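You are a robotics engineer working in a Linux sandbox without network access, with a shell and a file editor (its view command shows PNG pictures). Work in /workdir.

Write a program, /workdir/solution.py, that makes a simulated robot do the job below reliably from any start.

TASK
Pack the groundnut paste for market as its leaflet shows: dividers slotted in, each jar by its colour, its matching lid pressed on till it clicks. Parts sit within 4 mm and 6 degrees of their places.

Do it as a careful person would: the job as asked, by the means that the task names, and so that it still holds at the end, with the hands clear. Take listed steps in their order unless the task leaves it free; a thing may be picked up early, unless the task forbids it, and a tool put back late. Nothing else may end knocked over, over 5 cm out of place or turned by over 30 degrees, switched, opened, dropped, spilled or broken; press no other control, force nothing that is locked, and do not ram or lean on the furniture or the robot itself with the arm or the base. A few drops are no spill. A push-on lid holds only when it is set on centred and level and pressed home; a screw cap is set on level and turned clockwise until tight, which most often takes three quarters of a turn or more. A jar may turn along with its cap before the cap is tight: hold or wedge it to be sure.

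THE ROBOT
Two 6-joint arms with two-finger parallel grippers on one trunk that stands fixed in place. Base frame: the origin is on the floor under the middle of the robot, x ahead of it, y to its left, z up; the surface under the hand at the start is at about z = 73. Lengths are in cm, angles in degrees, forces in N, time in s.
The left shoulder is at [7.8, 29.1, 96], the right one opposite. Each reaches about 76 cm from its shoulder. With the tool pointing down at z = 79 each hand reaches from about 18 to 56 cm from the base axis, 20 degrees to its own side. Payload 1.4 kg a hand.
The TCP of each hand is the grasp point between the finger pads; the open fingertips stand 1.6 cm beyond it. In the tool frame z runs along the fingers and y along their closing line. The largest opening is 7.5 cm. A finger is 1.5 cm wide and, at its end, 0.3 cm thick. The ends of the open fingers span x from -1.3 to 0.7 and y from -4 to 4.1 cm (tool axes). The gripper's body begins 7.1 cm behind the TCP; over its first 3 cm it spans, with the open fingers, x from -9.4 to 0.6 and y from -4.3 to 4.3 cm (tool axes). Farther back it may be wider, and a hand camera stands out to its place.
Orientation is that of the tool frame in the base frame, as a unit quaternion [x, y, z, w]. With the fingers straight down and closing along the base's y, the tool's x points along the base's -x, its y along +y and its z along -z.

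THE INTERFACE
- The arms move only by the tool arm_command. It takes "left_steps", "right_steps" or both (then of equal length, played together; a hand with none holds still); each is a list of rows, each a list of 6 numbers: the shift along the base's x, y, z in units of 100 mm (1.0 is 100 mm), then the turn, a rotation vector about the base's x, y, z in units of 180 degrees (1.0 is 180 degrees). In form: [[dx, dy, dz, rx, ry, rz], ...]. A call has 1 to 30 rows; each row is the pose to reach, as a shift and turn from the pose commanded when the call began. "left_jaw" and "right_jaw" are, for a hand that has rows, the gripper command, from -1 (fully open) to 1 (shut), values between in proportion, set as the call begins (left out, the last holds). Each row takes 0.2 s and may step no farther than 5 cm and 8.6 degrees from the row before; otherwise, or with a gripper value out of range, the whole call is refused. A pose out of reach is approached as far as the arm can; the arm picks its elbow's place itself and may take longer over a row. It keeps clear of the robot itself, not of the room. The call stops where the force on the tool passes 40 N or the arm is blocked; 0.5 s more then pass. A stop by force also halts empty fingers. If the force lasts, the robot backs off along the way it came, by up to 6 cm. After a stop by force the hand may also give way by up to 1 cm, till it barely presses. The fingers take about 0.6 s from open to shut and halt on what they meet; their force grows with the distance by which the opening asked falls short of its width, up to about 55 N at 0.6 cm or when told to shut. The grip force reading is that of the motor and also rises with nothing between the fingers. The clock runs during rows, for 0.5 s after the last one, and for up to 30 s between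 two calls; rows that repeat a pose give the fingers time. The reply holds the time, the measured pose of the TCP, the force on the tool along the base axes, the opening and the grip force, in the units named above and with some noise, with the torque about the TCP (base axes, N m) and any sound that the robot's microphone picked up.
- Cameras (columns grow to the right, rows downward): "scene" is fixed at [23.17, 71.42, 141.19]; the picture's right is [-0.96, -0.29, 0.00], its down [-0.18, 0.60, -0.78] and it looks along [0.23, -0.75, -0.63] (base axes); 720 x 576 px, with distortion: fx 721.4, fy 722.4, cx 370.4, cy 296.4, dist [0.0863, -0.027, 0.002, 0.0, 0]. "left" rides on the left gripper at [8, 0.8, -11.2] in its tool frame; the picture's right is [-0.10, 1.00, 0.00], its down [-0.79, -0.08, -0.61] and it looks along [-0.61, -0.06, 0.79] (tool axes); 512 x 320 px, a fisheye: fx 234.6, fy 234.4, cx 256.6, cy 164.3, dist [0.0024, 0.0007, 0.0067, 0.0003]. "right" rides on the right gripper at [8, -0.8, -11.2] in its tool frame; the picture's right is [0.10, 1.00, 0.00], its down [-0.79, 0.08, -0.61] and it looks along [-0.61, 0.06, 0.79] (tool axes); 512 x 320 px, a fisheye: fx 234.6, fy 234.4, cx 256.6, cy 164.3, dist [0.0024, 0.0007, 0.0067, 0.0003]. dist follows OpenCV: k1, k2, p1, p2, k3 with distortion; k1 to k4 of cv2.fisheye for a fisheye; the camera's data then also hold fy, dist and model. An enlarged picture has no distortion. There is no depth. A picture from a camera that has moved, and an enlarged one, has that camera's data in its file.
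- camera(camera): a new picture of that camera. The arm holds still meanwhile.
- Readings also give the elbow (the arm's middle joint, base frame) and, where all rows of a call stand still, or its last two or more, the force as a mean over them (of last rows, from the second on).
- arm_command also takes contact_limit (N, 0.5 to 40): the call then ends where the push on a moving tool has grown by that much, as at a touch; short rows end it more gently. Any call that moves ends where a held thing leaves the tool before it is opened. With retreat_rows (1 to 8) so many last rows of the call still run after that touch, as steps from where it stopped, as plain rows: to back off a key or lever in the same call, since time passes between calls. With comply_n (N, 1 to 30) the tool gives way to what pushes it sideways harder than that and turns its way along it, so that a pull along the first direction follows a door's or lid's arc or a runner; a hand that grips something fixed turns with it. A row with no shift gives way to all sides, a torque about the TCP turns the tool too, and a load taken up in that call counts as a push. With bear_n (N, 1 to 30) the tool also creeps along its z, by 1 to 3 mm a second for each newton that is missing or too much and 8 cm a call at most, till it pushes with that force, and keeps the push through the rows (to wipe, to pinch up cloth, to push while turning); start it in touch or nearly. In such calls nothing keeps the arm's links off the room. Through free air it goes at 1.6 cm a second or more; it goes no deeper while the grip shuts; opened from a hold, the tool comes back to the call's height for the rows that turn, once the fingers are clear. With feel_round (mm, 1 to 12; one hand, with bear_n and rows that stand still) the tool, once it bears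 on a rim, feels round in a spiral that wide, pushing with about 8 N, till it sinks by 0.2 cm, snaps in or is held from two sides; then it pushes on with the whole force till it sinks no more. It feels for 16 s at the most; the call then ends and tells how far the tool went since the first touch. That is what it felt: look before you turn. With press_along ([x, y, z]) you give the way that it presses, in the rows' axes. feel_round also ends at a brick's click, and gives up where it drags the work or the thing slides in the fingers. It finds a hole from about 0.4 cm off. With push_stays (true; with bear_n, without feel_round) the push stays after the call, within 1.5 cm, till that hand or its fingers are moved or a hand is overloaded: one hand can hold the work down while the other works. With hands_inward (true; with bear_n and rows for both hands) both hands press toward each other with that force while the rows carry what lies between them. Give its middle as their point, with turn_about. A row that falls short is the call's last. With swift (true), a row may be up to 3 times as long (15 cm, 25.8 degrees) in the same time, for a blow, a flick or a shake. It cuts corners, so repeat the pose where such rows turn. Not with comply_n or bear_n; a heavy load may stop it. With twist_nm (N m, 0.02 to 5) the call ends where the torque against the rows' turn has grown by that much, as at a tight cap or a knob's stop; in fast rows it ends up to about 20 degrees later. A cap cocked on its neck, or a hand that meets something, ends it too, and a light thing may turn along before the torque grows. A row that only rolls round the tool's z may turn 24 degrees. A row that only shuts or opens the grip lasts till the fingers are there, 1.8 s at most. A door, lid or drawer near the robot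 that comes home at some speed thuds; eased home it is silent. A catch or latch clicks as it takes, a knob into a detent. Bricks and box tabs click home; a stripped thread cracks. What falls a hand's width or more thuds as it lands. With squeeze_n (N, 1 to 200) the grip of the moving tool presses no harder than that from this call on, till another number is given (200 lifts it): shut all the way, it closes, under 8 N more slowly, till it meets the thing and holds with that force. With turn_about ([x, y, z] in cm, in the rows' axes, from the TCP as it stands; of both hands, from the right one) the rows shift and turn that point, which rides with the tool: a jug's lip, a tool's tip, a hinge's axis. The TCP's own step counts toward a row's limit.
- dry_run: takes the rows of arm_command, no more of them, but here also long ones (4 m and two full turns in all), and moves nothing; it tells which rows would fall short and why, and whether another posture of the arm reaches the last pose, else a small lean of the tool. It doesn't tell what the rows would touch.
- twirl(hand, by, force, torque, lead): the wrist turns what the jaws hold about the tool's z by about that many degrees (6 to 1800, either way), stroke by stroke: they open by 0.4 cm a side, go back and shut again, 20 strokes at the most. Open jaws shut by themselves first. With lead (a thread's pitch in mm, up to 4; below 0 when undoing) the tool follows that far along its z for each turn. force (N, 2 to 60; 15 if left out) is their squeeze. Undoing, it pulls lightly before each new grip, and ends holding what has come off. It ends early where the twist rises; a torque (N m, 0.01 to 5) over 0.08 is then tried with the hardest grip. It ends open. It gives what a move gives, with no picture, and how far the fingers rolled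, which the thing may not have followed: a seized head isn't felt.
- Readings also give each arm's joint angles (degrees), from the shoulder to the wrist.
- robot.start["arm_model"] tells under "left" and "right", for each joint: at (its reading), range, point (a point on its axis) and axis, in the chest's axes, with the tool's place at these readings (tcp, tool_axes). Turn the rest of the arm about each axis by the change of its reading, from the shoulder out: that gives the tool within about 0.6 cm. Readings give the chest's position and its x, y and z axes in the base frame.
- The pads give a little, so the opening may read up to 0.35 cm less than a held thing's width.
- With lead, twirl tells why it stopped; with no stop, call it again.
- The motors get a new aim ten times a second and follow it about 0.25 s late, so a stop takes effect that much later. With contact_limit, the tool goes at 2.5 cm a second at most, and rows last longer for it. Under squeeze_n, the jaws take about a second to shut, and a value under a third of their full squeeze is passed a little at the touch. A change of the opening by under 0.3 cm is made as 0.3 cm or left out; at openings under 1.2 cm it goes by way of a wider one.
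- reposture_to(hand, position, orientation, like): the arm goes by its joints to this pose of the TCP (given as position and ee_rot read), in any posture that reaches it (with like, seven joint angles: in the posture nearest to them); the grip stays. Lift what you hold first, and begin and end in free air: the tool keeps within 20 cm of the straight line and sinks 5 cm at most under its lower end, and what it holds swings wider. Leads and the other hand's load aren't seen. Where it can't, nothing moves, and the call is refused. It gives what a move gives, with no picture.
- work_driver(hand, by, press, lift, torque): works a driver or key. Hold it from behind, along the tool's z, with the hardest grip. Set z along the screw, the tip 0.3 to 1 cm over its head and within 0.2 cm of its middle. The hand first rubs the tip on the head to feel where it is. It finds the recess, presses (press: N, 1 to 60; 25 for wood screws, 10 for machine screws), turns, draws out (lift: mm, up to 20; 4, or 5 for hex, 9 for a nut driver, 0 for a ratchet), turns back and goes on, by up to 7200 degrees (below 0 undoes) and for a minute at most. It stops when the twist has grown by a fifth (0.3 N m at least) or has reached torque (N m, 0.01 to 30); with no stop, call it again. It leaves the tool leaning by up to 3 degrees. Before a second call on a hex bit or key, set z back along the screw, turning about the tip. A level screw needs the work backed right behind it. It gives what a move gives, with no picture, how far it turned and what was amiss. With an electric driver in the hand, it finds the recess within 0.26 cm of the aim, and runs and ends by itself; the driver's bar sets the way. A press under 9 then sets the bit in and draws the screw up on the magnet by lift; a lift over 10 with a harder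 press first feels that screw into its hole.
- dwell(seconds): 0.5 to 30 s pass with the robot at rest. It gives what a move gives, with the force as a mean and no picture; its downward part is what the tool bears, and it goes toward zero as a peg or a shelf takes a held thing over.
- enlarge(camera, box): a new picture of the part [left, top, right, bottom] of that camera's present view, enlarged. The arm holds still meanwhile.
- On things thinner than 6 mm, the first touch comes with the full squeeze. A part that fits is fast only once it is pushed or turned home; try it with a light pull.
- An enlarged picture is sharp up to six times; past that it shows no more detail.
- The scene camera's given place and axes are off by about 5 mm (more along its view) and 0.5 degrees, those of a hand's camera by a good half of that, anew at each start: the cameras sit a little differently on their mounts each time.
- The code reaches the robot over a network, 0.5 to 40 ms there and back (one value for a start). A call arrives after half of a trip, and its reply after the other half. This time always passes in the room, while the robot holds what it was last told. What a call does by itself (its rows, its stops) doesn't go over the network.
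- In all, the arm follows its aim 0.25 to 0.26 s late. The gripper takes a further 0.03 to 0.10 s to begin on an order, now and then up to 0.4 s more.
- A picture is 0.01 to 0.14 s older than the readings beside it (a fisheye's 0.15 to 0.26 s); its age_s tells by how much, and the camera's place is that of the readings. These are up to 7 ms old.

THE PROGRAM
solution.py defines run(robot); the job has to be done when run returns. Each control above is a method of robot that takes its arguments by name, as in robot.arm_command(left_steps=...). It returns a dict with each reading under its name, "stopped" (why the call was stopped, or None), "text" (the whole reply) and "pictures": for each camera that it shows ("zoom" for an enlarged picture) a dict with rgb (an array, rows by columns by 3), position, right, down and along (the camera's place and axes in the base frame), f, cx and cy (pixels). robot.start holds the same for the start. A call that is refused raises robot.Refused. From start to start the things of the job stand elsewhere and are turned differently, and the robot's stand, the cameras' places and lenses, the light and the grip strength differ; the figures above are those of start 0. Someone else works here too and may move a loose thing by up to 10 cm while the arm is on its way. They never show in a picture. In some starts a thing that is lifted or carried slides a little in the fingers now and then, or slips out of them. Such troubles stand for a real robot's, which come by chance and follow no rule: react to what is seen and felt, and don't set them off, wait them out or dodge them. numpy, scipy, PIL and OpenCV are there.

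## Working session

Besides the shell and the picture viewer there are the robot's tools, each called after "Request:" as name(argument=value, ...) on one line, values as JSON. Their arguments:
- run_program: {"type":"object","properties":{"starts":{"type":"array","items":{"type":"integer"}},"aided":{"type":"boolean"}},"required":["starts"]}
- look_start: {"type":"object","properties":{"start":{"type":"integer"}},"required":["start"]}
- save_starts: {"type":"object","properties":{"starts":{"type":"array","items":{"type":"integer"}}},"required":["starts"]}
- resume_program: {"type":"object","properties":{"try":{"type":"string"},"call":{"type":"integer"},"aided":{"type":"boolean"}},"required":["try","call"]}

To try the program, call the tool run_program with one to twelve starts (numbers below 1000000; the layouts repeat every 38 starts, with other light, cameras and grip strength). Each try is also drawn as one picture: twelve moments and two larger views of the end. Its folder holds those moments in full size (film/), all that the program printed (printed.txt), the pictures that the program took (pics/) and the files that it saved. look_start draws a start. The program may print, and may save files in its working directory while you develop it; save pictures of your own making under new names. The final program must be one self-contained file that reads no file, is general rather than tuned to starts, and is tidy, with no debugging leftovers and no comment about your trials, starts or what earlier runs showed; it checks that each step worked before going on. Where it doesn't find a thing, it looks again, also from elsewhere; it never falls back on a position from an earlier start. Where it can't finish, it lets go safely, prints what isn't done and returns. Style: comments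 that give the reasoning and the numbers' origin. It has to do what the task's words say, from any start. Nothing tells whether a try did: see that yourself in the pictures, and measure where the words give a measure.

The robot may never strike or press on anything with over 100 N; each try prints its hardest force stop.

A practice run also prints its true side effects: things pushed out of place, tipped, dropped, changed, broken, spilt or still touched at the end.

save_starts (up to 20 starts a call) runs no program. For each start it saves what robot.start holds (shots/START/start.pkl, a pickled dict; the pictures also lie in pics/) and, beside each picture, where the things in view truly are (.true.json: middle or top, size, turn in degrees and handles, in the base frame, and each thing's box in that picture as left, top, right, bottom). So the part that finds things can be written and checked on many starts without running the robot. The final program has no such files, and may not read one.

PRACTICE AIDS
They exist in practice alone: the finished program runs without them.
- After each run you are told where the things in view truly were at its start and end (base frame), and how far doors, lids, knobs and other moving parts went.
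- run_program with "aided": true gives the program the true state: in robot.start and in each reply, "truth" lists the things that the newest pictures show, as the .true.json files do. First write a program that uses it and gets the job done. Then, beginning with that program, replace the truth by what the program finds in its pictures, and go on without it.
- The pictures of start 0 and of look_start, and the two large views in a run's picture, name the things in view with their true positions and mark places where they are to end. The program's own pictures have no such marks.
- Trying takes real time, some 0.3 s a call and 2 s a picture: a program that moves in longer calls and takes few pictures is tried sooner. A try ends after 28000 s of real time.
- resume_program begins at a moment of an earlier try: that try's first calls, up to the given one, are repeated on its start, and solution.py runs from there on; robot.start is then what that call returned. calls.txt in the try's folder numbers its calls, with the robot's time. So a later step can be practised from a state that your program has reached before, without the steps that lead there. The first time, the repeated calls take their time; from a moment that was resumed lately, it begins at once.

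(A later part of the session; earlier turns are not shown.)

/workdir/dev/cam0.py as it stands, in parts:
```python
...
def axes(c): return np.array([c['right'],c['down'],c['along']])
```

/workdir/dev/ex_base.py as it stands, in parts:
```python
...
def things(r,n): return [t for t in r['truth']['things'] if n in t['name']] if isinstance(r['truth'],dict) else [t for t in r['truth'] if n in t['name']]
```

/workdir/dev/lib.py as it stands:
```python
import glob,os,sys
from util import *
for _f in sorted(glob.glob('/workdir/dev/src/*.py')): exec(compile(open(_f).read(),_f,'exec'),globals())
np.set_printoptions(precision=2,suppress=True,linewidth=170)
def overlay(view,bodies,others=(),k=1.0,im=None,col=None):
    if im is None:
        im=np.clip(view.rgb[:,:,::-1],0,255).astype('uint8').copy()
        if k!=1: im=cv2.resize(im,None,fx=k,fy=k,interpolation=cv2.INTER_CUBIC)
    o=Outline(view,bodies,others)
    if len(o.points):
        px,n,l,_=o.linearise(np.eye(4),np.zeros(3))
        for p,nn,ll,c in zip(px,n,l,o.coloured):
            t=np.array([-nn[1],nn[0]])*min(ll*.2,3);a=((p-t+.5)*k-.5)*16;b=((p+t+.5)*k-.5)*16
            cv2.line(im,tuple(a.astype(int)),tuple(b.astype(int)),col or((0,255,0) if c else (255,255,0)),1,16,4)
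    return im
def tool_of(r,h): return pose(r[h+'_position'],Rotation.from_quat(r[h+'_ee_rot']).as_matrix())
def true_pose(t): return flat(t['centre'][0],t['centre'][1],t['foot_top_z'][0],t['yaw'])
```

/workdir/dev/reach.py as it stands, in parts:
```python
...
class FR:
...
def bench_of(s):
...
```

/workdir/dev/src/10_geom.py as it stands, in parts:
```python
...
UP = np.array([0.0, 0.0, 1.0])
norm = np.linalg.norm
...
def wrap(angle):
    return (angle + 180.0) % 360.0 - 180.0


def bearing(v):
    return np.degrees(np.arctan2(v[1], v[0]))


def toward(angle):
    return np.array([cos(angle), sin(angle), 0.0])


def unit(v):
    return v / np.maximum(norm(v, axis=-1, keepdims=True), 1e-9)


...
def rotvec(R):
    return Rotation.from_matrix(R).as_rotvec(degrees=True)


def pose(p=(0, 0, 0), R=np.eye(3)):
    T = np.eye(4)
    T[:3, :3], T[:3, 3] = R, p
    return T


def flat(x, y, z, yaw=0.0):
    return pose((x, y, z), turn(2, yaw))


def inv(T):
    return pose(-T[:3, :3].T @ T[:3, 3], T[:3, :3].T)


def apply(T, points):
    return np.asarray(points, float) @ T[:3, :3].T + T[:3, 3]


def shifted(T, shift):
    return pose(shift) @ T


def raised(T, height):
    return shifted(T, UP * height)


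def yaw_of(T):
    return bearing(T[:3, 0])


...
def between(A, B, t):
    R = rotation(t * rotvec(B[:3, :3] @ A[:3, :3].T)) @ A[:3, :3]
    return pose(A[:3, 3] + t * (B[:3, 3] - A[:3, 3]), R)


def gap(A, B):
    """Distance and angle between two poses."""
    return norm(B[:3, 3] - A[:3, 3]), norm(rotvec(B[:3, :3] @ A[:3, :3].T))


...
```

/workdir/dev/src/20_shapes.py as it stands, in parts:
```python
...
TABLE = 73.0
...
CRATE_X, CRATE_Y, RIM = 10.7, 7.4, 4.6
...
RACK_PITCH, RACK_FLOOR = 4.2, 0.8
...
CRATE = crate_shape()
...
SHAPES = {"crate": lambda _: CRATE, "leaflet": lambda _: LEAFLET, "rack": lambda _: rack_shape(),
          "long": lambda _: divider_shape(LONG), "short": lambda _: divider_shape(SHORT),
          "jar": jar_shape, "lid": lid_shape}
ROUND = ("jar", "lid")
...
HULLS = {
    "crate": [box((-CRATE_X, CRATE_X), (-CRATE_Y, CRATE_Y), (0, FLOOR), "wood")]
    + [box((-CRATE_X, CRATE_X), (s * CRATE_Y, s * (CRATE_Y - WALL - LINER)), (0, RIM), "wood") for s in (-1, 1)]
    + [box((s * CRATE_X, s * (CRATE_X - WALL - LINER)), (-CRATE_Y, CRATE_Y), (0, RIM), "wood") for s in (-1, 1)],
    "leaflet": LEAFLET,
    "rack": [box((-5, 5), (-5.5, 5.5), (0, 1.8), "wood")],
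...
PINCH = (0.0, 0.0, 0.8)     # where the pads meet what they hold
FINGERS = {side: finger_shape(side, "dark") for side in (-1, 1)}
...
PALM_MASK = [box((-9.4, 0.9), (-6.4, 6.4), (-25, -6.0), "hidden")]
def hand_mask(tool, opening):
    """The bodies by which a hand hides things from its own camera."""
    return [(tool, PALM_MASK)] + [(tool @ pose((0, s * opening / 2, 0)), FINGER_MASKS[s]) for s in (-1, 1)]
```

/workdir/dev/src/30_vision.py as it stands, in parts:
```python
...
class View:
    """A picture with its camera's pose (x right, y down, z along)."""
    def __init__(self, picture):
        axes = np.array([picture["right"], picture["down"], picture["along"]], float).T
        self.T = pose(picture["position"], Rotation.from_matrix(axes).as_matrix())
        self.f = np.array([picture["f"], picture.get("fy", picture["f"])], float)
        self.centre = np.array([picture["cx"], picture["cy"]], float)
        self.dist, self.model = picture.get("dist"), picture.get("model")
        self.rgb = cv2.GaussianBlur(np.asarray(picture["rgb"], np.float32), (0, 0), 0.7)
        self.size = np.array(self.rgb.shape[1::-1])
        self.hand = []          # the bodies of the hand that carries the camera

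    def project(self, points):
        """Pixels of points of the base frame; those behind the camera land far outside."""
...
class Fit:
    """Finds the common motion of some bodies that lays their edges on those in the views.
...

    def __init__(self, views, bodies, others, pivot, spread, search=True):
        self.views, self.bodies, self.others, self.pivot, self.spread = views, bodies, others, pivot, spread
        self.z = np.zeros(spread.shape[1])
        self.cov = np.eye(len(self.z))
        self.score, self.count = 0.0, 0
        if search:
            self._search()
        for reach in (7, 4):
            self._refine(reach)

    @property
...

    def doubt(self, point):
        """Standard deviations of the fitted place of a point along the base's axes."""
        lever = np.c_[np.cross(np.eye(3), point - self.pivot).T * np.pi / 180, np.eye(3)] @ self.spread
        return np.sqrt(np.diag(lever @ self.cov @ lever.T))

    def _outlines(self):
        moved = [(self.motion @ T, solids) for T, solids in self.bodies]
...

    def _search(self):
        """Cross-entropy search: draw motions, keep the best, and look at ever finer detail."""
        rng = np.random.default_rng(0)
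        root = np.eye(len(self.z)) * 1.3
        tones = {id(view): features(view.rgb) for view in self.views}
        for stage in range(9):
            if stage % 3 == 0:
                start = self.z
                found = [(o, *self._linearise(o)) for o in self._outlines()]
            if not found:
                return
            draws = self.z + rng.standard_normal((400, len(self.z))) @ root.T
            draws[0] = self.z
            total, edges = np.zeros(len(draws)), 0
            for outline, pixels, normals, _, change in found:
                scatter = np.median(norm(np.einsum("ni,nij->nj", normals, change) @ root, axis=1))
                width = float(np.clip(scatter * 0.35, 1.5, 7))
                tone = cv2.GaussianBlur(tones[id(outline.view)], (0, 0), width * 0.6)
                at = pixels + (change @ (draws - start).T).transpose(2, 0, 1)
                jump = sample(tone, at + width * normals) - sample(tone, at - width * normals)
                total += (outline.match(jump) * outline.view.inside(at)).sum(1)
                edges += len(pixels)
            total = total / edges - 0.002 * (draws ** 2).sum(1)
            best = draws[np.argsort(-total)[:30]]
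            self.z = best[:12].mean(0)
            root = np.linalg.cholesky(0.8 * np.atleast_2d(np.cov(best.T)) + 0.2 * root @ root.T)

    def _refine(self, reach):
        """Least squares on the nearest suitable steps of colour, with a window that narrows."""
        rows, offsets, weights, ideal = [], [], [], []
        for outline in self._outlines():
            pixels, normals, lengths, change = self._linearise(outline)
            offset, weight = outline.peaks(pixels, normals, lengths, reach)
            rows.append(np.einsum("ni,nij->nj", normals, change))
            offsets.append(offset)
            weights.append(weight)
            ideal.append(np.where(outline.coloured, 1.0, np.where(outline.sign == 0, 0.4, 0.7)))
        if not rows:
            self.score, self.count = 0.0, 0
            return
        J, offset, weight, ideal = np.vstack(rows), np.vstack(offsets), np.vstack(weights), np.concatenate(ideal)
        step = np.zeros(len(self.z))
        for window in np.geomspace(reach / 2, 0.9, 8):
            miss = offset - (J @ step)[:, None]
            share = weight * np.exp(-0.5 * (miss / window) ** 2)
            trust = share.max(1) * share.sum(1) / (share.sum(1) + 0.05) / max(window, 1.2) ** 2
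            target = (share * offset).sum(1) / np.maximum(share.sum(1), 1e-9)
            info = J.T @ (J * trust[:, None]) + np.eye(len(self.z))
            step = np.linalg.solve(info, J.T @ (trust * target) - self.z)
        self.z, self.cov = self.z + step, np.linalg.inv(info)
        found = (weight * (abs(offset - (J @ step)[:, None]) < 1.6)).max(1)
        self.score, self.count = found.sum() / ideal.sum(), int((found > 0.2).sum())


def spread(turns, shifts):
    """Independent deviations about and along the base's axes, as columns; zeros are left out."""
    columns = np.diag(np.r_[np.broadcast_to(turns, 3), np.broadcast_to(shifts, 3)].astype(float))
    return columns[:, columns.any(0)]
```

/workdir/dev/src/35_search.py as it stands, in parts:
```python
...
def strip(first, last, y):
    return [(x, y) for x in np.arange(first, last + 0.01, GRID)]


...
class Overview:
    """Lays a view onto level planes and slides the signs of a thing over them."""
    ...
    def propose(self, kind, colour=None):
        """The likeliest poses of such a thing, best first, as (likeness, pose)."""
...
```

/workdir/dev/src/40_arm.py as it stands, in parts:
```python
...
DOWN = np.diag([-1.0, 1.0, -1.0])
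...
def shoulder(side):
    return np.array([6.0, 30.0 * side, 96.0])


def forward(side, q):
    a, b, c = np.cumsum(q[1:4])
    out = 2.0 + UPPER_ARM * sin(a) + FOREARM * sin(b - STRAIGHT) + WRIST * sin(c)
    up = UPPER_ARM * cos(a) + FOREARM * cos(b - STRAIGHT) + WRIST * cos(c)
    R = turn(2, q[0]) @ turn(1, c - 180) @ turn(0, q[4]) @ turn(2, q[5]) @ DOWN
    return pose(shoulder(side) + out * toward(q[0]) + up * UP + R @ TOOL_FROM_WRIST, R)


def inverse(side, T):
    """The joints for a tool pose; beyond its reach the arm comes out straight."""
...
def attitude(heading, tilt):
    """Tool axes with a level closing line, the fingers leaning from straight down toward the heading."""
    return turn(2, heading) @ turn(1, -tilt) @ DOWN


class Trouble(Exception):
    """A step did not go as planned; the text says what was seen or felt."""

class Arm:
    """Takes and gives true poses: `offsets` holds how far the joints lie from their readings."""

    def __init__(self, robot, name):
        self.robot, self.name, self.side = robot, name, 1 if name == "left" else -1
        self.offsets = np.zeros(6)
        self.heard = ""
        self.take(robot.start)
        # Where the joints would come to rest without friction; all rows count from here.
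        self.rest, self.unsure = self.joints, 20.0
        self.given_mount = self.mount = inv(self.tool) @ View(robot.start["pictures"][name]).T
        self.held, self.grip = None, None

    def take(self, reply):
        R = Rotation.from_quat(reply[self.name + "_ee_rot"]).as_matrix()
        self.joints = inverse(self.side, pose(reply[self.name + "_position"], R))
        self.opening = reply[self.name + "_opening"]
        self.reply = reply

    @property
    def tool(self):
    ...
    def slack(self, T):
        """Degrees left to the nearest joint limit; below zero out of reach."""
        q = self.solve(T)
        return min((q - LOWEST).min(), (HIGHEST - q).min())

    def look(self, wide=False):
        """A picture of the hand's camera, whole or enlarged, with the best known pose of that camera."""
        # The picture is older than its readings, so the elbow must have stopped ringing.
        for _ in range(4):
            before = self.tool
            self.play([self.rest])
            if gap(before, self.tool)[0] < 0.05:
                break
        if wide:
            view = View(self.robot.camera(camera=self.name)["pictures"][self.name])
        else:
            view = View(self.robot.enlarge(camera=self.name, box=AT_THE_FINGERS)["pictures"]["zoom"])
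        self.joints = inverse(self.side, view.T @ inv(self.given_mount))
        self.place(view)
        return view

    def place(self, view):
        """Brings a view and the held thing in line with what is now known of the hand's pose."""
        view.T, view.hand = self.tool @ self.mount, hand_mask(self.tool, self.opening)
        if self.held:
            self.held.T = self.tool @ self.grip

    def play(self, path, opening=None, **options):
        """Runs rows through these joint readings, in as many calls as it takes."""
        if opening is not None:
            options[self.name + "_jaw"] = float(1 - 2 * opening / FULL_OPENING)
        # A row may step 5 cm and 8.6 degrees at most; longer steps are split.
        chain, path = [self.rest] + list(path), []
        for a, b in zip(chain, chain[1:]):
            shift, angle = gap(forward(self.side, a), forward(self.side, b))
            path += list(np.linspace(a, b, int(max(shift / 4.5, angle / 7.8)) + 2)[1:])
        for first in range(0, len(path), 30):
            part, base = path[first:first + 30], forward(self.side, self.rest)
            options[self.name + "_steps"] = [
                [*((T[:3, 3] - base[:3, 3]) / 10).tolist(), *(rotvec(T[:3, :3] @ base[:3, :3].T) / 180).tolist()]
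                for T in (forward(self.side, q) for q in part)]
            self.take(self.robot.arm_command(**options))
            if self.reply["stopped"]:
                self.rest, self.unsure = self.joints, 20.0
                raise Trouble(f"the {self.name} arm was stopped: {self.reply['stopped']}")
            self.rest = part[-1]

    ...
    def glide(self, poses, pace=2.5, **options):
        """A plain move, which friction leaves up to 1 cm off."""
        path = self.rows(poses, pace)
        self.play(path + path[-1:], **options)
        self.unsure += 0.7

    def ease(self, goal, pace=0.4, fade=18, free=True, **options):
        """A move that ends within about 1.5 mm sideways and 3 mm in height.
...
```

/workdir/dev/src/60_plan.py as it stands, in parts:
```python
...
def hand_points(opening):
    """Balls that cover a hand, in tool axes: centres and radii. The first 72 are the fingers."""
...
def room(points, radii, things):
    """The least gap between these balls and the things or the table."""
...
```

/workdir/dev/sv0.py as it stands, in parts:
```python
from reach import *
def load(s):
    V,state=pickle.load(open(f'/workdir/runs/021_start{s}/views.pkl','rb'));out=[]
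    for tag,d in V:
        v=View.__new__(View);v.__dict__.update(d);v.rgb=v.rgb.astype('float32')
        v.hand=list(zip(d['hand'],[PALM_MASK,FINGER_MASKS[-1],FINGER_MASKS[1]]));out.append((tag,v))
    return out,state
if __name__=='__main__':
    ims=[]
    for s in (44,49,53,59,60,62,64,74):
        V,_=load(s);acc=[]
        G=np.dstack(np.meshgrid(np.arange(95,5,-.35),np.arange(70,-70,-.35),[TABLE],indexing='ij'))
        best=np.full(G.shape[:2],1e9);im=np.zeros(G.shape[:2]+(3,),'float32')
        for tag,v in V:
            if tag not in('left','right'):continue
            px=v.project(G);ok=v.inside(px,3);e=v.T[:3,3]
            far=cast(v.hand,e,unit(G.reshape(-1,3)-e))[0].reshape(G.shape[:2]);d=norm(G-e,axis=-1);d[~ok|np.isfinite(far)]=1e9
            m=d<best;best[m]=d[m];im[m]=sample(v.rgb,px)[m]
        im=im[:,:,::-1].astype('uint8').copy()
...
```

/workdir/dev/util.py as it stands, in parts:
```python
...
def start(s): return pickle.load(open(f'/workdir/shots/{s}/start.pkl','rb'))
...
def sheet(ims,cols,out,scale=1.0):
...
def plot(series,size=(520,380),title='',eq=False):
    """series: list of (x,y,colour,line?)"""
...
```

```bash
cd /workdir/dev; cp -r src src_bak1; python3 - <<'EOF'
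import re
p='src/30_vision.py';s=open(p).read()
s=s.replace('''        self.hand = []          # the bodies of the hand that carries the camera
''','''        # Of a hand's camera: the arm's joint readings, and the bodies of the hand.
        self.joints, self.hand = None, []
''')
s=s.replace('''    def __init__(self, views, bodies, others, pivot, spread, search=True):
        self.views, self.bodies, self.others, self.pivot, self.spread = views, bodies, others, pivot, spread
        self.z = np.zeros(spread.shape[1])
        self.cov = np.eye(len(self.z))
        self.score, self.count = 0.0, 0
        if search:
            self._search()
        for reach in (7, 4):
            self._refine(reach)
''','''    def __init__(self, views, bodies, others, pivot, spread, seed=0):
        self.views, self.bodies, self.others, self.pivot, self.spread = views, bodies, others, pivot, spread
        self.z = np.zeros(spread.shape[1])      # the motion, in units of the spread's columns
        self.cov = np.eye(len(self.z))
        self.score, self.count = 0.0, 0         # the share and the number of the edge pieces that were found
        self._search(np.random.default_rng(seed))
        for reach in (7, 4):
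            self._refine(reach)
''')
s=s.replace('''    def doubt(self, point):
        """Standard deviations of the fitted place of a point along the base's axes."""
        lever = np.c_[np.cross(np.eye(3), point - self.pivot).T * np.pi / 180, np.eye(3)] @ self.spread
        return np.sqrt(np.diag(lever @ self.cov @ lever.T))

''','')
s=s.replace('''    def _search(self):
        """Cross-entropy search: draw motions, keep the best, and look at ever finer detail."""
        rng = np.random.default_rng(0)
''','''    def _search(self, rng):
        """Cross-entropy search: draw motions, keep the best, and look at ever finer detail."""
''')
s=s.replace('found.sum() / ideal.sum(), int','found.sum() / (ideal.sum() + 2), int')
s=s.rstrip()+'''


def best_fit(views, bodies, others, pivot, spreads, enough):
    """Fits within ever wider spreads until the score is enough. Gives the best fit and its spread's index.

    Too narrow a spread may lay the edges on neighbouring ones, which shows as a
    middling score or as a motion of many standard deviations.
    """
    ranked = []
    for index, columns in enumerate(spreads):
        fit = Fit(views, bodies, others, pivot, columns, index)
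        ranked.append((fit.score - 0.004 * max(0, fit.z @ fit.z - 9) - 0.02 * index, fit, index))
        if ranked[-1][0] > enough:
            break
    return max(ranked, key=lambda entry: entry[0])[1:]
'''
open(p,'w').write(s)

p='src/40_arm.py';s=open(p).read()
s=s.replace('''        self.joints = inverse(self.side, view.T @ inv(self.given_mount))
        self.place(view)
        return view

    def place(self, view):
        """Brings a view and the held thing in line with what is now known of the hand's pose."""
        view.T, view.hand = self.tool @ self.mount, hand_mask(self.tool, self.opening)
        if self.held:
''','''        self.joints = view.joints = inverse(self.side, view.T @ inv(self.given_mount))
        self.place(view)
        return view

    def place(self, view):
        """Brings a view and the held thing in line with what is now known of the arm's errors."""
        tool = forward(self.side, view.joints + self.offsets)
        view.T, view.hand = tool @ self.mount, hand_mask(tool, self.opening)
        if self.held:
''')
s=s.replace('''        self.held, self.grip = None, None
''','''        # What it holds, that thing's pose in the tool's frame, and the hold that was planned for it.
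        self.held, self.grip, self.hold = None, None, None
''')
s=s.replace('''        self.heard = ""
''','''        self.snaps = 0
''')
s=s.replace('''        self.reply = reply

''','''        self.snaps += any("heard" in line and ("snap" in line or "click" in line) for line in reply["text"].splitlines())
        self.reply = reply

''')
open(p,'w').write(s)
EOF
python3 -c "
from util import *
s=start(3);print(s.keys());print(s['text'][-700:])"; grep -h -B3 -A3 "heard" ../runs/019_start3/printed.txt | head -20; grep -h "SOUND" ../runs/0*/printed.txt | sort | uniq -c | head -20
```

```text
dict_keys(['stopped', 'text', 'clock', 'left_position', 'left_ee_rot', 'left_wrist_force', 'left_ft_torque', 'left_opening', 'left_gripper_force', 'left_joint angles', 'left_elbow', 'right_position', 'right_ee_rot', 'right_wrist_force', 'right_ft_torque', 'right_opening', 'right_gripper_force', 'right_joint angles', 'right_elbow', 'chest position', 'chest axes', 'pictures', 'arm_model'])
clock: 0.0
left_position: [34.69, 19.12, 95.53]
left_ee_rot: [0.003, 1.0, 0.004, 0.004]
left_wrist_force: [0.0, 0.1, -0.4]
left_ft_torque: [0.0, 0.01, 0.01]
left_opening: 7.5
left_gripper_force: 0.0
left_joint angles: [18.5, 16.6, 0.0, 91.0, 72.1, 90.6, 18.1]
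left_elbow: [15.11, 27.01, 121.31]
right_position: [30.38, -13.56, 95.47]
right_ee_rot: [-0.004, 1.0, 0.004, -0.003]
right_wrist_force: [-0.5, -0.4, 0.3]
right_ft_torque: [-0.02, 0.0, -0.01]
right_opening: 7.5
right_gripper_force: 0.1
right_joint angles: [29.5, 13.3, 0.0, 95.6, 71.2, 89.5, 29.1]
right_elbow: [13.0, -26.0, 121.72]
chest position: [0.01, 0.02, 96.0]
chest axes: [[1.0, 0.0, 0.0], [0.0, 1.0, 0.0], [0.0, 0.0, 1.0]]
    [12] crate score 0.63 n 264 z 2.1 [-0.16  0.11 -0.1  -0.16 -0.09 -0.2 ]
    [13] held red lid score 0.88 n 34 z 0.3 [ 0.13 -0.24  0.   -0.   -0.01 -0.01]
     ends [-0.53 -0.23 -1.6  -0.53 -0.23 -1.6 ] tilt 0.2
  SOUND/STOP ['heard: snap'] None 265.9
F 16 cmd [ 0.    5.74  3.23  3.19 -0.11  0.04] dq [ 0.07  0.35  0.92  0.14 -0.08  0.  ] dp [-0.38 -0.31 -0.76] [-3.7, -2.0, 13.9] [0.2, -0.22, 0.02] 5.34
F 20 cmd [ 0.    7.18  4.03  3.98 -0.14  0.05] dq [ 0.05  0.38  1.06  0.19 -0.01  0.02] dp [-0.47 -0.36 -0.86] [-4.9, -1.7, 15.8] [0.07, -0.08, 0.0] 5.34
F 24 cmd [ 0.    8.61  4.84  4.78 -0.17  0.06] dq [0.01 0.3  1.32 0.14 0.03 0.02] dp [-0.54 -0.42 -0.91] [-1.0, -0.5, 20.6] [0.1, -0.11, 0.01] 5.34
      1   SOUND/STOP ['heard: snap'] None 265.9
      1   SOUND/STOP [] stopped in row 3 (right hand): the arm was blocked; the commanded pose is now the measured one 278.6
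```

```bash
cd /workdir/dev; cat > src/50_world.py <<'EOF'


# ---------------------------------------------------------------------------
# The map of the bench, and the arms' errors
# ---------------------------------------------------------------------------

class Thing:
    def __init__(self, kind, T, colour=None, carrier=None):
        self.kind, self.colour, self.T = kind, colour, T
        self.solids, self.hull = SHAPES[kind](colour), HULLS[kind]
        self.carrier = carrier      # the rack or the crate that it stands in
        self.seat = None            # the place in the crate's frame that it has been packed into

    def __str__(self):
        return {"long": "long divider", "short": "short divider"}.get(self.kind, f"{self.colour or ''} {self.kind}".strip())


def upright(T):
    """The nearest pose that stands on the table."""
    return flat(*T[:2, 3], TABLE, yaw_of(T))


class Bench:
    """Knows where things are, and learns the arms' errors from every sight of the crate.

    A Kalman filter holds the joint offsets of both arms and the crate's x, y and yaw.
    """

    def __init__(self, robot):
        self.robot = robot
        self.arms = [Arm(robot, "left"), Arm(robot, "right")]
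        self.state = np.zeros(15)
        self.cov = np.diag(np.square([1.0, 1.2, 1.2, 1.5, 1.5, 3.0] * 2 + [0.0] * 3))
        for i, arm in enumerate(self.arms):
            arm.offsets = self.state[6 * i:6 * i + 6]
        self.crate, self.things = None, []
        self.zone = np.zeros((0, 2))    # where the job's things stood at first

    def all(self, kind, colour=None):
        return [thing for thing in self.things if thing.kind == kind and colour in (None, thing.colour)]

    def loose(self, kind, colour=None):
        return [thing for thing in self.all(kind, colour) if thing.seat is None]

    def family(self, thing):
        """A thing and all that stands in it."""
        return [thing] + [other for other in self.things if other.carrier is thing]

    def bodies(self, *but):
        return [(thing.T, thing.solids) for thing in self.things if thing not in but]

    def move(self, thing, T):
        motion = T @ inv(thing.T)
        for member in self.family(thing):
            member.T = motion @ member.T
        if thing is self.crate:
            self.state[12:] = T[0, 3], T[1, 3], yaw_of(T)

    def loosen_crate(self, shift, angle):
        """The crate may have moved by so much."""
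        self.cov[12:, 12:] += np.diag(np.square([shift, shift, angle]))

    def sight_crate(self, view, arm):
        """Fits the crate and updates the filter and the view. Returns the crate's pose as this view shows it."""
        arm.place(view)
        pivot, first, q = self.crate.T[:3, 3] + RIM * UP, 6 * self.arms.index(arm), view.joints + arm.offsets
        # The twist by which each number of the state would move the crate in the view.
        H = np.zeros((6, 15))
        H[[3, 4, 2], [12, 13, 14]] = 1
        for j, e in enumerate(np.eye(6)):
            M = forward(arm.side, q + 0.01 * e) @ inv(forward(arm.side, q))
            H[:, first + j] = -np.r_[rotvec(M[:3, :3]), apply(M, pivot) - pivot] / 0.01
        # Three cases: the joints' usual play, which no offset explains; more play; a crate that has moved.
        covs, roots = [], []
        for play, shift, angle in ((0.15, 0.05, 0.1), (0.45, 0.2, 0.5), (0.2, 2.0, 6.0)):
            covs.append(self.cov + np.diag(np.square([0.0] * 12 + [shift, shift, angle])))
            roots.append(np.linalg.cholesky(H @ covs[-1] @ H.T + np.diag(np.square([2.5 * play] * 3 + [play] * 3))))
        fit, case = best_fit([view], [(self.crate.T, CRATE)], self.bodies(self.crate), pivot, roots, 0.64)
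        note(f"crate{case}", fit)
        if fit.score < 0.45 or fit.count < 40:
            raise Lost(self.crate)
        seen = inv(view.T) @ fit.motion @ self.crate.T
        gain = covs[case] @ H.T @ np.linalg.inv(roots[case]).T
        self.state += gain @ fit.z
        self.cov = covs[case] - gain @ (np.eye(6) - fit.cov) @ gain.T
        # The offsets change a little with posture and load.
        self.cov[first:first + 6, first:first + 6] += np.eye(6) * 0.05 ** 2
        self.move(self.crate, flat(*self.state[12:14], TABLE, self.state[14]))
        arm.place(view)
        return view.T @ seen

    def sight(self, view, thing, shift, lean=0.4, lift=0.15):
        """Finds a standing thing again that is known to within about `shift`."""
        family, yaw = self.family(thing), 0 if thing.kind in ROUND else 3
        spreads = [spread([lean, lean, yaw * size], [size, size, lift + size / 5]) for size in (shift, 2 * shift + 0.2)]
        fit, _ = best_fit([view], [(member.T, member.solids) for member in family], self.bodies(*family),
                          thing.T[:3, 3] + UP, spreads, 0.62)
        note(str(thing), fit)
        if fit.score < 0.45 or fit.count < 12:
            raise Lost(thing)
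        self.move(thing, fit.motion @ thing.T)

    def sight_held(self, view, arm, pushed=False):
        """Finds how the held thing sits in the fingers.

        It can slide along the pads, and a push turns it about the pinch; the pads
        keep it from leaning toward either of them.
        """
        thing, across = arm.held, arm.tool[:3, 1]
        axes = np.kron(np.eye(2), np.c_[np.cross(across, thing.T[:3, 2]), across, thing.T[:3, 2]])
        spreads = [axes @ spread([0, angle, 0 if thing.kind in ROUND else 0.2], [slide, 0.06, slide])
                   for slide, angle in ((0.05, 5.0) if pushed else (0.2, 0.5), (0.7, 8.0))]
        fit, _ = best_fit([view], [(thing.T, thing.solids)], self.bodies(thing), apply(arm.tool, PINCH), spreads, 0.5)
        note("held " + str(thing), fit)
        if fit.score < 0.25 or fit.count < 8:
            raise Trouble(f"the {thing} is not seen in the fingers")
        thing.T = fit.motion @ thing.T
        arm.grip = inv(arm.tool) @ thing.T
EOF
python3 - <<'EOF'
p='src/40_arm.py';s=open(p).read()
s=s.replace('''class Arm:
''','''class Lost(Trouble):
    def __init__(self, thing):
        super().__init__(f"the {thing} is not where it was")
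        self.thing = thing


class Arm:
''')
s=s.replace('''    def play(self, path,''','''    def find_mount(self, views):
        """The camera sits up to 1 cm off its given mount; its pictures of the open fingers tell how."""
        for view in views:
            view.T, view.hand = self.given_mount, [(np.eye(4), PALM_MASK)]
        fingers = [(pose((0, s * self.opening / 2, 0)), FINGERS[s]) for s in (-1, 1)]
        columns = np.kron(np.eye(2), self.given_mount[:3, :3]) @ spread(0.3, [0.3, 0.3, 0.5])
        fit, _ = best_fit(views, fingers, [], self.given_mount[:3, 3], [columns, 1.5 * columns, 2 * columns], 0.52)
        note("fingers", fit)
        if fit.score < 0.35:
            raise Trouble(f"the {self.name} camera does not show its fingers")
        self.mount = inv(fit.motion) @ self.given_mount

    def play(self, path,''')
open(p,'w').write(s)
EOF
rm src/70_skills.py; cat > src/70_survey.py <<'EOF'


# ---------------------------------------------------------------------------
# Getting about, and surveying the bench
# ---------------------------------------------------------------------------

# A lidded jar in the crate stands 7.5 cm high, and a plain move may sag by 1 cm.
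CRUISE = TABLE + 9.2
# Things of the neighbouring benches stand up to 21 cm high.
ALOFT = TABLE + 28
# High places to look from, each for either arm: x, y from the crate toward the arm's side, and the lean.
LOOKOUTS = ((25, 14, 0), (46, 16, 8), (35, 3, 0))
MORE_LOOKOUTS = ((33, 24, 0), (20, 4, -10), (48, 5, 15))
PLACES = {"leaflet": 1, "rack": 1, "jar": 3, "lid": 3}
COLOURS = ("red", "yellow")


def lowest(arm, tool):
    """The height of the lowest point of a hand and its load."""
    points, radii = hand_points(arm.opening)
    low = (apply(tool, points)[:, 2] - radii).min()
    if arm.held:
        low = min(low, apply(tool @ arm.grip, arm.held.hull[0].corners)[:, 2].min())
    return low


def travel(arm, goal, **options):
    """Up, over everything in a straight line, and down to the goal."""
    start, poses = arm.aim, []
    joints = inverse(arm.side, start), inverse(arm.side, goal)
    for t in np.linspace(0, 1, 13):
        # The wrist turns as its joints would, so it never passes their limits.
        R = forward(arm.side, joints[0] + t * (joints[1] - joints[0]))[:3, :3]
        T = pose(between(start, goal, t)[:3, 3], R)
        # Between a high and a low place, most of the way is gone high.
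        T[2, 3] = min(start[2, 3] + 4 * t * max(0, goal[2, 3] - start[2, 3]),
                      max(start[2, 3], goal[2, 3]), goal[2, 3] + 4 * (1 - t) * max(0, start[2, 3] - goal[2, 3]))
        poses.append(raised(T, max(0, CRUISE - lowest(arm, T))))
    arm.glide(poses + [goal], **options)


def park(arm):
    """To the side and high, out of the other arm's way and mostly out of the scene camera's."""
    goal = pose((26, 38 * arm.side, ALOFT), DOWN)
    if gap(arm.aim, goal)[0] > 3:
        travel(arm, goal)


def call_up(bench, arm):
    """Only one arm works at a time."""
    for other in bench.arms:
        if other is not arm:
            park(other)


def lookouts(bench, arms, spots):
    """Views of the bench from one high place after another."""
    for arm, (x, y, tilt) in itertools.product(arms, spots):
        call_up(bench, arm)
        middle = bench.crate.T[1, 3] if bench.crate else 0
        travel(arm, pose((x, middle + y * arm.side, ALOFT), attitude(0, tilt)))
        yield Overview(arm.look(wide=True))


def search_views(bench, first):
    """Ever more views for a search: from this arm, the other, further places, and the scene camera."""
    arms = sorted(bench.arms, key=lambda arm: arm is not first)
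    yield from lookouts(bench, arms, LOOKOUTS)
    yield from lookouts(bench, arms, MORE_LOOKOUTS)
    park(arms[1])
    yield Overview(View(bench.robot.camera(camera="scene")["pictures"]["scene"]))


def spot_crate(bench, overviews):
    """Finds the crate by pictures whose camera may yet be some degrees off."""
    crate, best = bench.crate or Thing("crate", flat(0, 0, TABLE)), (0.55, None)
    packed = bench.family(crate)[1:]
    for overview in overviews:
        for _, T in overview.propose("crate")[:2]:
            inside = [(T @ inv(crate.T) @ thing.T, thing.solids) for thing in packed]
            fit = Fit([overview.view], [(T, CRATE)] + inside, [], T[:3, 3] + RIM * UP, spread([2.0, 2.0, 3.0], 1.5))
            note("spot crate", fit)
            if fit.count > 100 and fit.score > best[0]:
                best = fit.score, fit.motion @ T
        if best[0] > 0.66:
            break
    if best[1] is None:
        raise Trouble("the crate is not to be seen")
    if not bench.crate:
        bench.crate = crate
        bench.things.append(crate)
    bench.move(crate, upright(best[1]))
    bench.loosen_crate(2.5, 4.0)


def over_crate(bench, arm, swing=0, tilt=10):
    """A picture that shows the whole crate from close by."""
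    call_up(bench, arm)
    middle = bench.crate.T[:3, 3]
    outward = unit((middle - shoulder(arm.side)) * [1, 1, 0])
    heading = bearing(outward) + swing
    goal = pose(middle + 15 * UP - (4 + tilt / 3) * toward(heading), attitude(heading, tilt))
    while arm.slack(goal) < 8 and norm(goal[:2, 3] - middle[:2]) < 30:
        goal = shifted(goal, -outward)
    travel(arm, goal)
    arm.ease(goal, fade=10)
    return arm.look()


def calibrate(bench, arm):
    """Looks at the crate from three sides, which tells the arm's joint offsets and its camera's mount."""
    for _ in range(3):
        views = [over_crate(bench, arm, swing, tilt) for swing, tilt in ((0, 10), (-50, 25), (50, 5))]
        arm.find_mount(views)
        try:
            for view in views:
                bench.sight_crate(view, arm)
            note("calibrated", arm, bench)
            return
        except Lost:
            spot_crate(bench, search_views(bench, arm))
    raise Lost(bench.crate)


def rack_load(rack):
    """The three dividers as they stand in a full rack."""
    return [Thing(kind, rack.T @ flat(0, y, RACK_FLOOR), carrier=rack)
            for kind, y in (("long", RACK_PITCH), ("short", 0), ("short", -RACK_PITCH))]


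def sightings(bench, overview, family):
    """Where a view shows the first of these things, with the others in it: (evidence, pose)."""
    thing = family[0]
    for likeness, T in overview.propose(thing.kind, thing.colour):
        if thing.kind == "leaflet":
            yield likeness ** 2, T
        # What seems to stand in another thing or behind the leaflet is a label or a drawing.
        elif room(T[None, :3, 3] + 1.5 * UP, 0, bench.things) > 1.4:
            fit = Fit([overview.view], [(T @ inv(thing.T) @ member.T, member.solids) for member in family],
                      bench.bodies(), T[:3, 3] + UP, spread([1, 1, 0 if thing.kind in ROUND else 3], 0.6))
            note("find " + str(thing), fit)
            if fit.score > 0.45 and fit.count > 15:
                yield likeness * fit.score, upright(fit.motion @ T)


def locate(bench, family, count, known, more):
    """The `count` best attested places of such things, by all known views and as many more as it takes."""
    places = []
    for number, overview in enumerate(itertools.chain(known, more), 1):
        for evidence, T in sightings(bench, overview, family):
            near = [place for place in places if gap(place[0][1], T)[0] < (12 if family[0].kind == "leaflet" else 4)]
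            if near:
                near[0].append((evidence, T))
            else:
                places.append([(evidence, T)])
        places.sort(key=lambda place: -sum(evidence for evidence, _ in place))
        sure = [place for place in places if sum(evidence for evidence, _ in place) > 0.55]
        note("places", family[0], [(round(sum(e for e, _ in p), 2), len(p), p[0][1][:2, 3]) for p in places])
        if number >= len(known) and len(sure) >= count:
            return [max(place, key=lambda sighting: sighting[0])[1] for place in sure[:count]]
    raise Trouble(f"a {family[0]} is not to be seen")
EOF
cat > sv3.py <<'EOF'
from sv0 import *
import lib,time
def note(*a):
    if a[0]=='places': lib.LAST=a
lib.note=note
for s in map(int,sys.argv[1].split(',')):
    V,state=load(s);tb=bench_of(s%38);b=Bench(FR(start(s%38)));b.crate=Thing('crate',flat(state[12],state[13],TABLE,state[14]));b.things.append(b.crate)
    O=[Overview(v) for t,v in V if t in('left','right')];O=O[:3]+O[4:7];t0=time.time();print('==',s)
    for kind,col,n in (('leaflet',None,1),('rack',None,1),('jar','red',3),('jar','yellow',3),('lid','red',3),('lid','yellow',3)):
        th=Thing(kind,flat(0,0,TABLE),col);fam=[th]+(rack_load(th) if kind=='rack' else [])
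        try:P=locate(b,fam,n,O,[])
        except Trouble as e: print(e);P=[]
        o=f'{th}: '
        for ev,k,p in lib.LAST[2][:n+2]:
            d=min([norm(t.T[:2,3]-p) for t in tb.all(kind)],default=0);o+=f'{ev:.2f}x{k}'+(f'/{d:.1f} ' if kind!='leaflet' else f'{p} ')
        o+='| '+' '.join('%.1f'%min([norm(t.T[:2,3]-T[:2,3]) for t in tb.all(kind)],default=0) for T in P)
        if kind=='rack' and P: o+=' yaw %.0f'%wrap(yaw_of(P[0])-yaw_of(tb.all('rack')[0].T))
        print('  ',o)
        for T in P:
            t=Thing(kind,T,col);b.things+=[t]+(rack_load(t) if kind=='rack' else [])
    print('  t',round(time.time()-t0))
EOF
(python3 sv3.py 44,49,53,59 > o1 & python3 sv3.py 60,62,64,74 > o2; wait; cat o1 o2)
```

```text
== 44
   leaflet: 13.70x28[59.42 17.91] 0.98x5[69.95 31.1 ] 0.28x1[ 58.83 -31.23] | 0.0
a rack is not to be seen
   rack: | 
   red jar: 3.27x7/2.6 3.08x5/2.0 1.85x4/1.9 | 0.8 1.4 1.1
   yellow jar: 2.92x4/2.1 2.50x7/2.1 2.27x4/1.9 | 1.6 2.1 1.9
   red lid: 4.67x6/1.6 4.37x5/1.9 1.65x2/1.6 | 0.6 0.5 0.9
   yellow lid: 5.14x9/1.9 3.75x5/1.6 3.69x5/1.5 | 1.9 1.2 1.2
  t 21
== 49
   leaflet: 13.67x28[66.   -0.13] 1.23x4[ 65.82 -17.51] 1.17x4[66.84 15.66] | 0.0
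   rack: 2.66x6/1.0 | 0.9 yaw -0
   red jar: 3.86x6/0.9 2.71x6/1.6 2.58x4/0.8 | 0.6 1.2 1.1
   yellow jar: 3.60x5/1.0 3.56x6/1.1 1.97x5/1.5 | 0.7 1.1 1.5
   red lid: 5.47x7/1.2 5.14x7/1.4 1.47x2/1.0 | 1.0 1.4 1.0
   yellow lid: 6.25x10/2.0 3.33x4/1.0 2.10x3/1.0 | 2.4 0.8 1.0
  t 24
== 53
   leaflet: 2.38x11[74.12  1.72] 1.15x7[88.77 -7.69] 0.86x3[ 73.82 -30.51] | 0.0
   rack: 4.79x12/1.3 | 0.9 yaw -1
   red jar: 3.38x6/1.6 2.41x4/1.5 1.87x5/1.8 | 1.4 1.5 1.2
   yellow jar: 3.97x6/1.7 3.58x5/1.6 1.85x3/1.1 0.18x1/44.1 | 0.6 1.1 1.0
   red lid: 6.40x8/0.5 5.22x6/1.1 3.80x5/1.4 | 1.3 0.9 1.1
   yellow lid: 5.67x8/1.6 4.45x6/1.2 2.39x4/1.2 | 1.7 1.1 2.8
  t 26
== 59
   leaflet: 11.47x24[60.8  6.4] 1.43x4[63.1 19.9] 0.63x4[73.53  1.73] | 0.0
   rack: 2.08x5/1.8 0.66x3/2.6 0.31x1/4.7 | 2.8 yaw 0
   red jar: 3.25x6/2.4 2.55x5/3.2 1.79x3/2.1 0.43x1/4.8 | 2.4 3.5 1.9
   yellow jar: 4.09x6/2.7 3.35x5/2.5 2.52x4/2.1 | 2.7 1.9 1.8
   red lid: 5.89x7/1.6 3.97x5/1.5 3.86x5/1.9 | 1.3 2.6 1.9
   yellow lid: 3.84x7/2.7 3.68x6/1.8 3.13x4/1.5 0.62x1/8.0 | 1.8 1.6 2.5
  t 23
== 60
   leaflet: 13.56x26[61.02 -1.69] 0.91x4[59.7 31. ] 0.78x3[61.  11.8] | 0.0
a rack is not to be seen
   rack: | 
   red jar: 3.52x7/1.6 3.43x5/0.8 0.56x1/0.4 | 1.3 0.9 0.4
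   yellow jar: 3.53x8/1.1 3.34x5/1.2 2.12x3/0.6 | 1.1 1.2 0.6
   red lid: 4.77x6/1.2 4.59x6/0.9 2.32x3/0.6 0.75x2/55.0 | 1.2 1.5 0.6
   yellow lid: 4.40x6/1.1 4.34x7/0.8 1.69x3/0.7 | 1.2 0.6 0.7
  t 26
== 62
   leaflet: 4.43x17[74.52 12.68] 0.62x6[75.32 -7.68] 0.61x2[73.6 30. ] | 0.0
   rack: 4.77x12/0.8 | 0.2 yaw 0
   red jar: 3.66x6/1.5 3.15x6/1.5 2.38x6/2.0 | 0.5 0.5 0.6
   yellow jar: 3.58x6/1.3 3.33x5/1.8 2.54x7/1.2 0.17x1/29.2 | 1.2 0.4 0.9
   red lid: 5.64x7/1.3 5.15x6/0.7 3.84x5/1.4 | 1.4 0.5 1.4
   yellow lid: 4.98x7/0.8 3.84x6/1.0 1.97x3/0.7 | 1.8 1.2 2.5
  t 26
== 64
   leaflet: 4.39x21[79.6  5.2] 2.49x12[ 80.2 -10.8] 0.29x2[78.2 31.6] | 0.0
   rack: 3.95x8/1.4 0.49x2/3.9 0.48x2/4.3 | 1.4 yaw 2
a red jar is not to be seen
   red jar: 2.32x5/2.2 2.31x4/2.3 0.52x1/2.6 0.48x1/1.9 | 
   yellow jar: 3.71x7/2.1 2.85x5/2.5 0.97x4/3.2 0.61x1/1.7 | 1.9 2.4 3.2
   red lid: 6.77x9/1.6 4.84x6/1.3 1.80x2/2.3 1.80x4/29.8 1.73x4/45.3 | 1.2 1.3 1.6
   yellow lid: 4.84x7/1.1 3.47x5/2.0 1.37x2/1.0 0.41x1/26.7 0.38x1/39.7 | 0.7 0.8 1.0
  t 26
== 74
   leaflet: 6.12x22[74.76 -9.71] 2.61x11[73.77  5.63] 0.63x3[71.85 31.29] | 0.0
   rack: 4.90x11/1.6 | 1.1 yaw 0
   red jar: 3.26x5/1.7 2.32x4/1.2 1.65x4/1.2 | 1.5 1.2 1.2
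   yellow jar: 4.16x6/2.1 3.96x6/1.8 2.03x6/1.5 | 1.9 1.2 1.3
   red lid: 6.53x8/0.7 4.26x5/1.2 2.43x3/1.0 1.61x4/63.3 0.34x1/64.1 | 1.0 1.2 1.0
   yellow lid: 6.02x8/1.4 4.32x6/1.5 0.68x1/3.8 | 0.7 1.0 3.8
  t 26
```

```bash
cd /workdir/dev; cat > sv4.py <<'EOF'
from sv0 import *
import lib,time
R=[]
for s in map(int,sys.argv[1].split(',')):
    V,state=load(s);tb=bench_of(s%38);b=Bench(FR(start(s%38)));b.crate=Thing('crate',flat(state[12],state[13],TABLE,state[14]));b.things.append(b.crate)
    O=[Overview(v) for t,v in V if t in('left','right','scene')]
    for kind,col in (('jar','red'),('jar','yellow'),('lid','red'),('lid','yellow')):
        th=Thing(kind,flat(0,0,TABLE),col)
        for i,o in enumerate(O):
            for lk,T in o.propose(kind,col):
                f=Fit([o.view],[(T,th.solids)],b.bodies(),T[:3,3]+UP,spread([1,1,0],.6));P=f.motion@T
                d=min(norm(t.T[:2,3]-P[:2,3]) for t in tb.all(kind))
                c=o.view.project(P[None,:3,3]+UP)[0];im=cv2.getRectSubPix(overlay(o.view,[(P,th.solids)],b.bodies()),(90,90),tuple(c)) if d>4 and f.score>.45 else None
                R.append((s,kind,col,i,lk,f.score,f.count,norm(f.z),d,P,im))
pickle.dump(R,open(sys.argv[2],'wb'))
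EOF
(python3 sv4.py 44,49,53,59 r1.pkl & python3 sv4.py 60,62,64,74 r2.pkl; wait); cat > sv5.py <<'EOF'
from lib import *
R=pickle.load(open('r1.pkl','rb'))+pickle.load(open('r2.pkl','rb'))
P=[]
for k in ROUND:
    g=[r for r in R if r[1]==k and r[8]<4];b=[r for r in R if r[1]==k and r[8]>=4]
    P.append(plot([([r[4] for r in g],[r[5] for r in g],(0,160,0),0),([r[4] for r in b],[r[5] for r in b],(0,0,255),0)],title=k+' likeness/score'))
bad=sorted([r for r in R if r[10] is not None],key=lambda r:-r[4]*r[5])[:24];ims=[]
for r in bad:
    im=cv2.resize(r[10],(130,130));cv2.putText(im,f'{r[0]} {r[4]:.2f} {r[5]:.2f} {r[3]}',(1,10),0,.38,(0,255,0));ims.append(im)
sheet(ims,8,'v/b.png');sheet([np.hstack(P),cv2.imread('v/b.png')],1,'v/a.png')
EOF
python3 sv5.py
```

```text
(no output)
```

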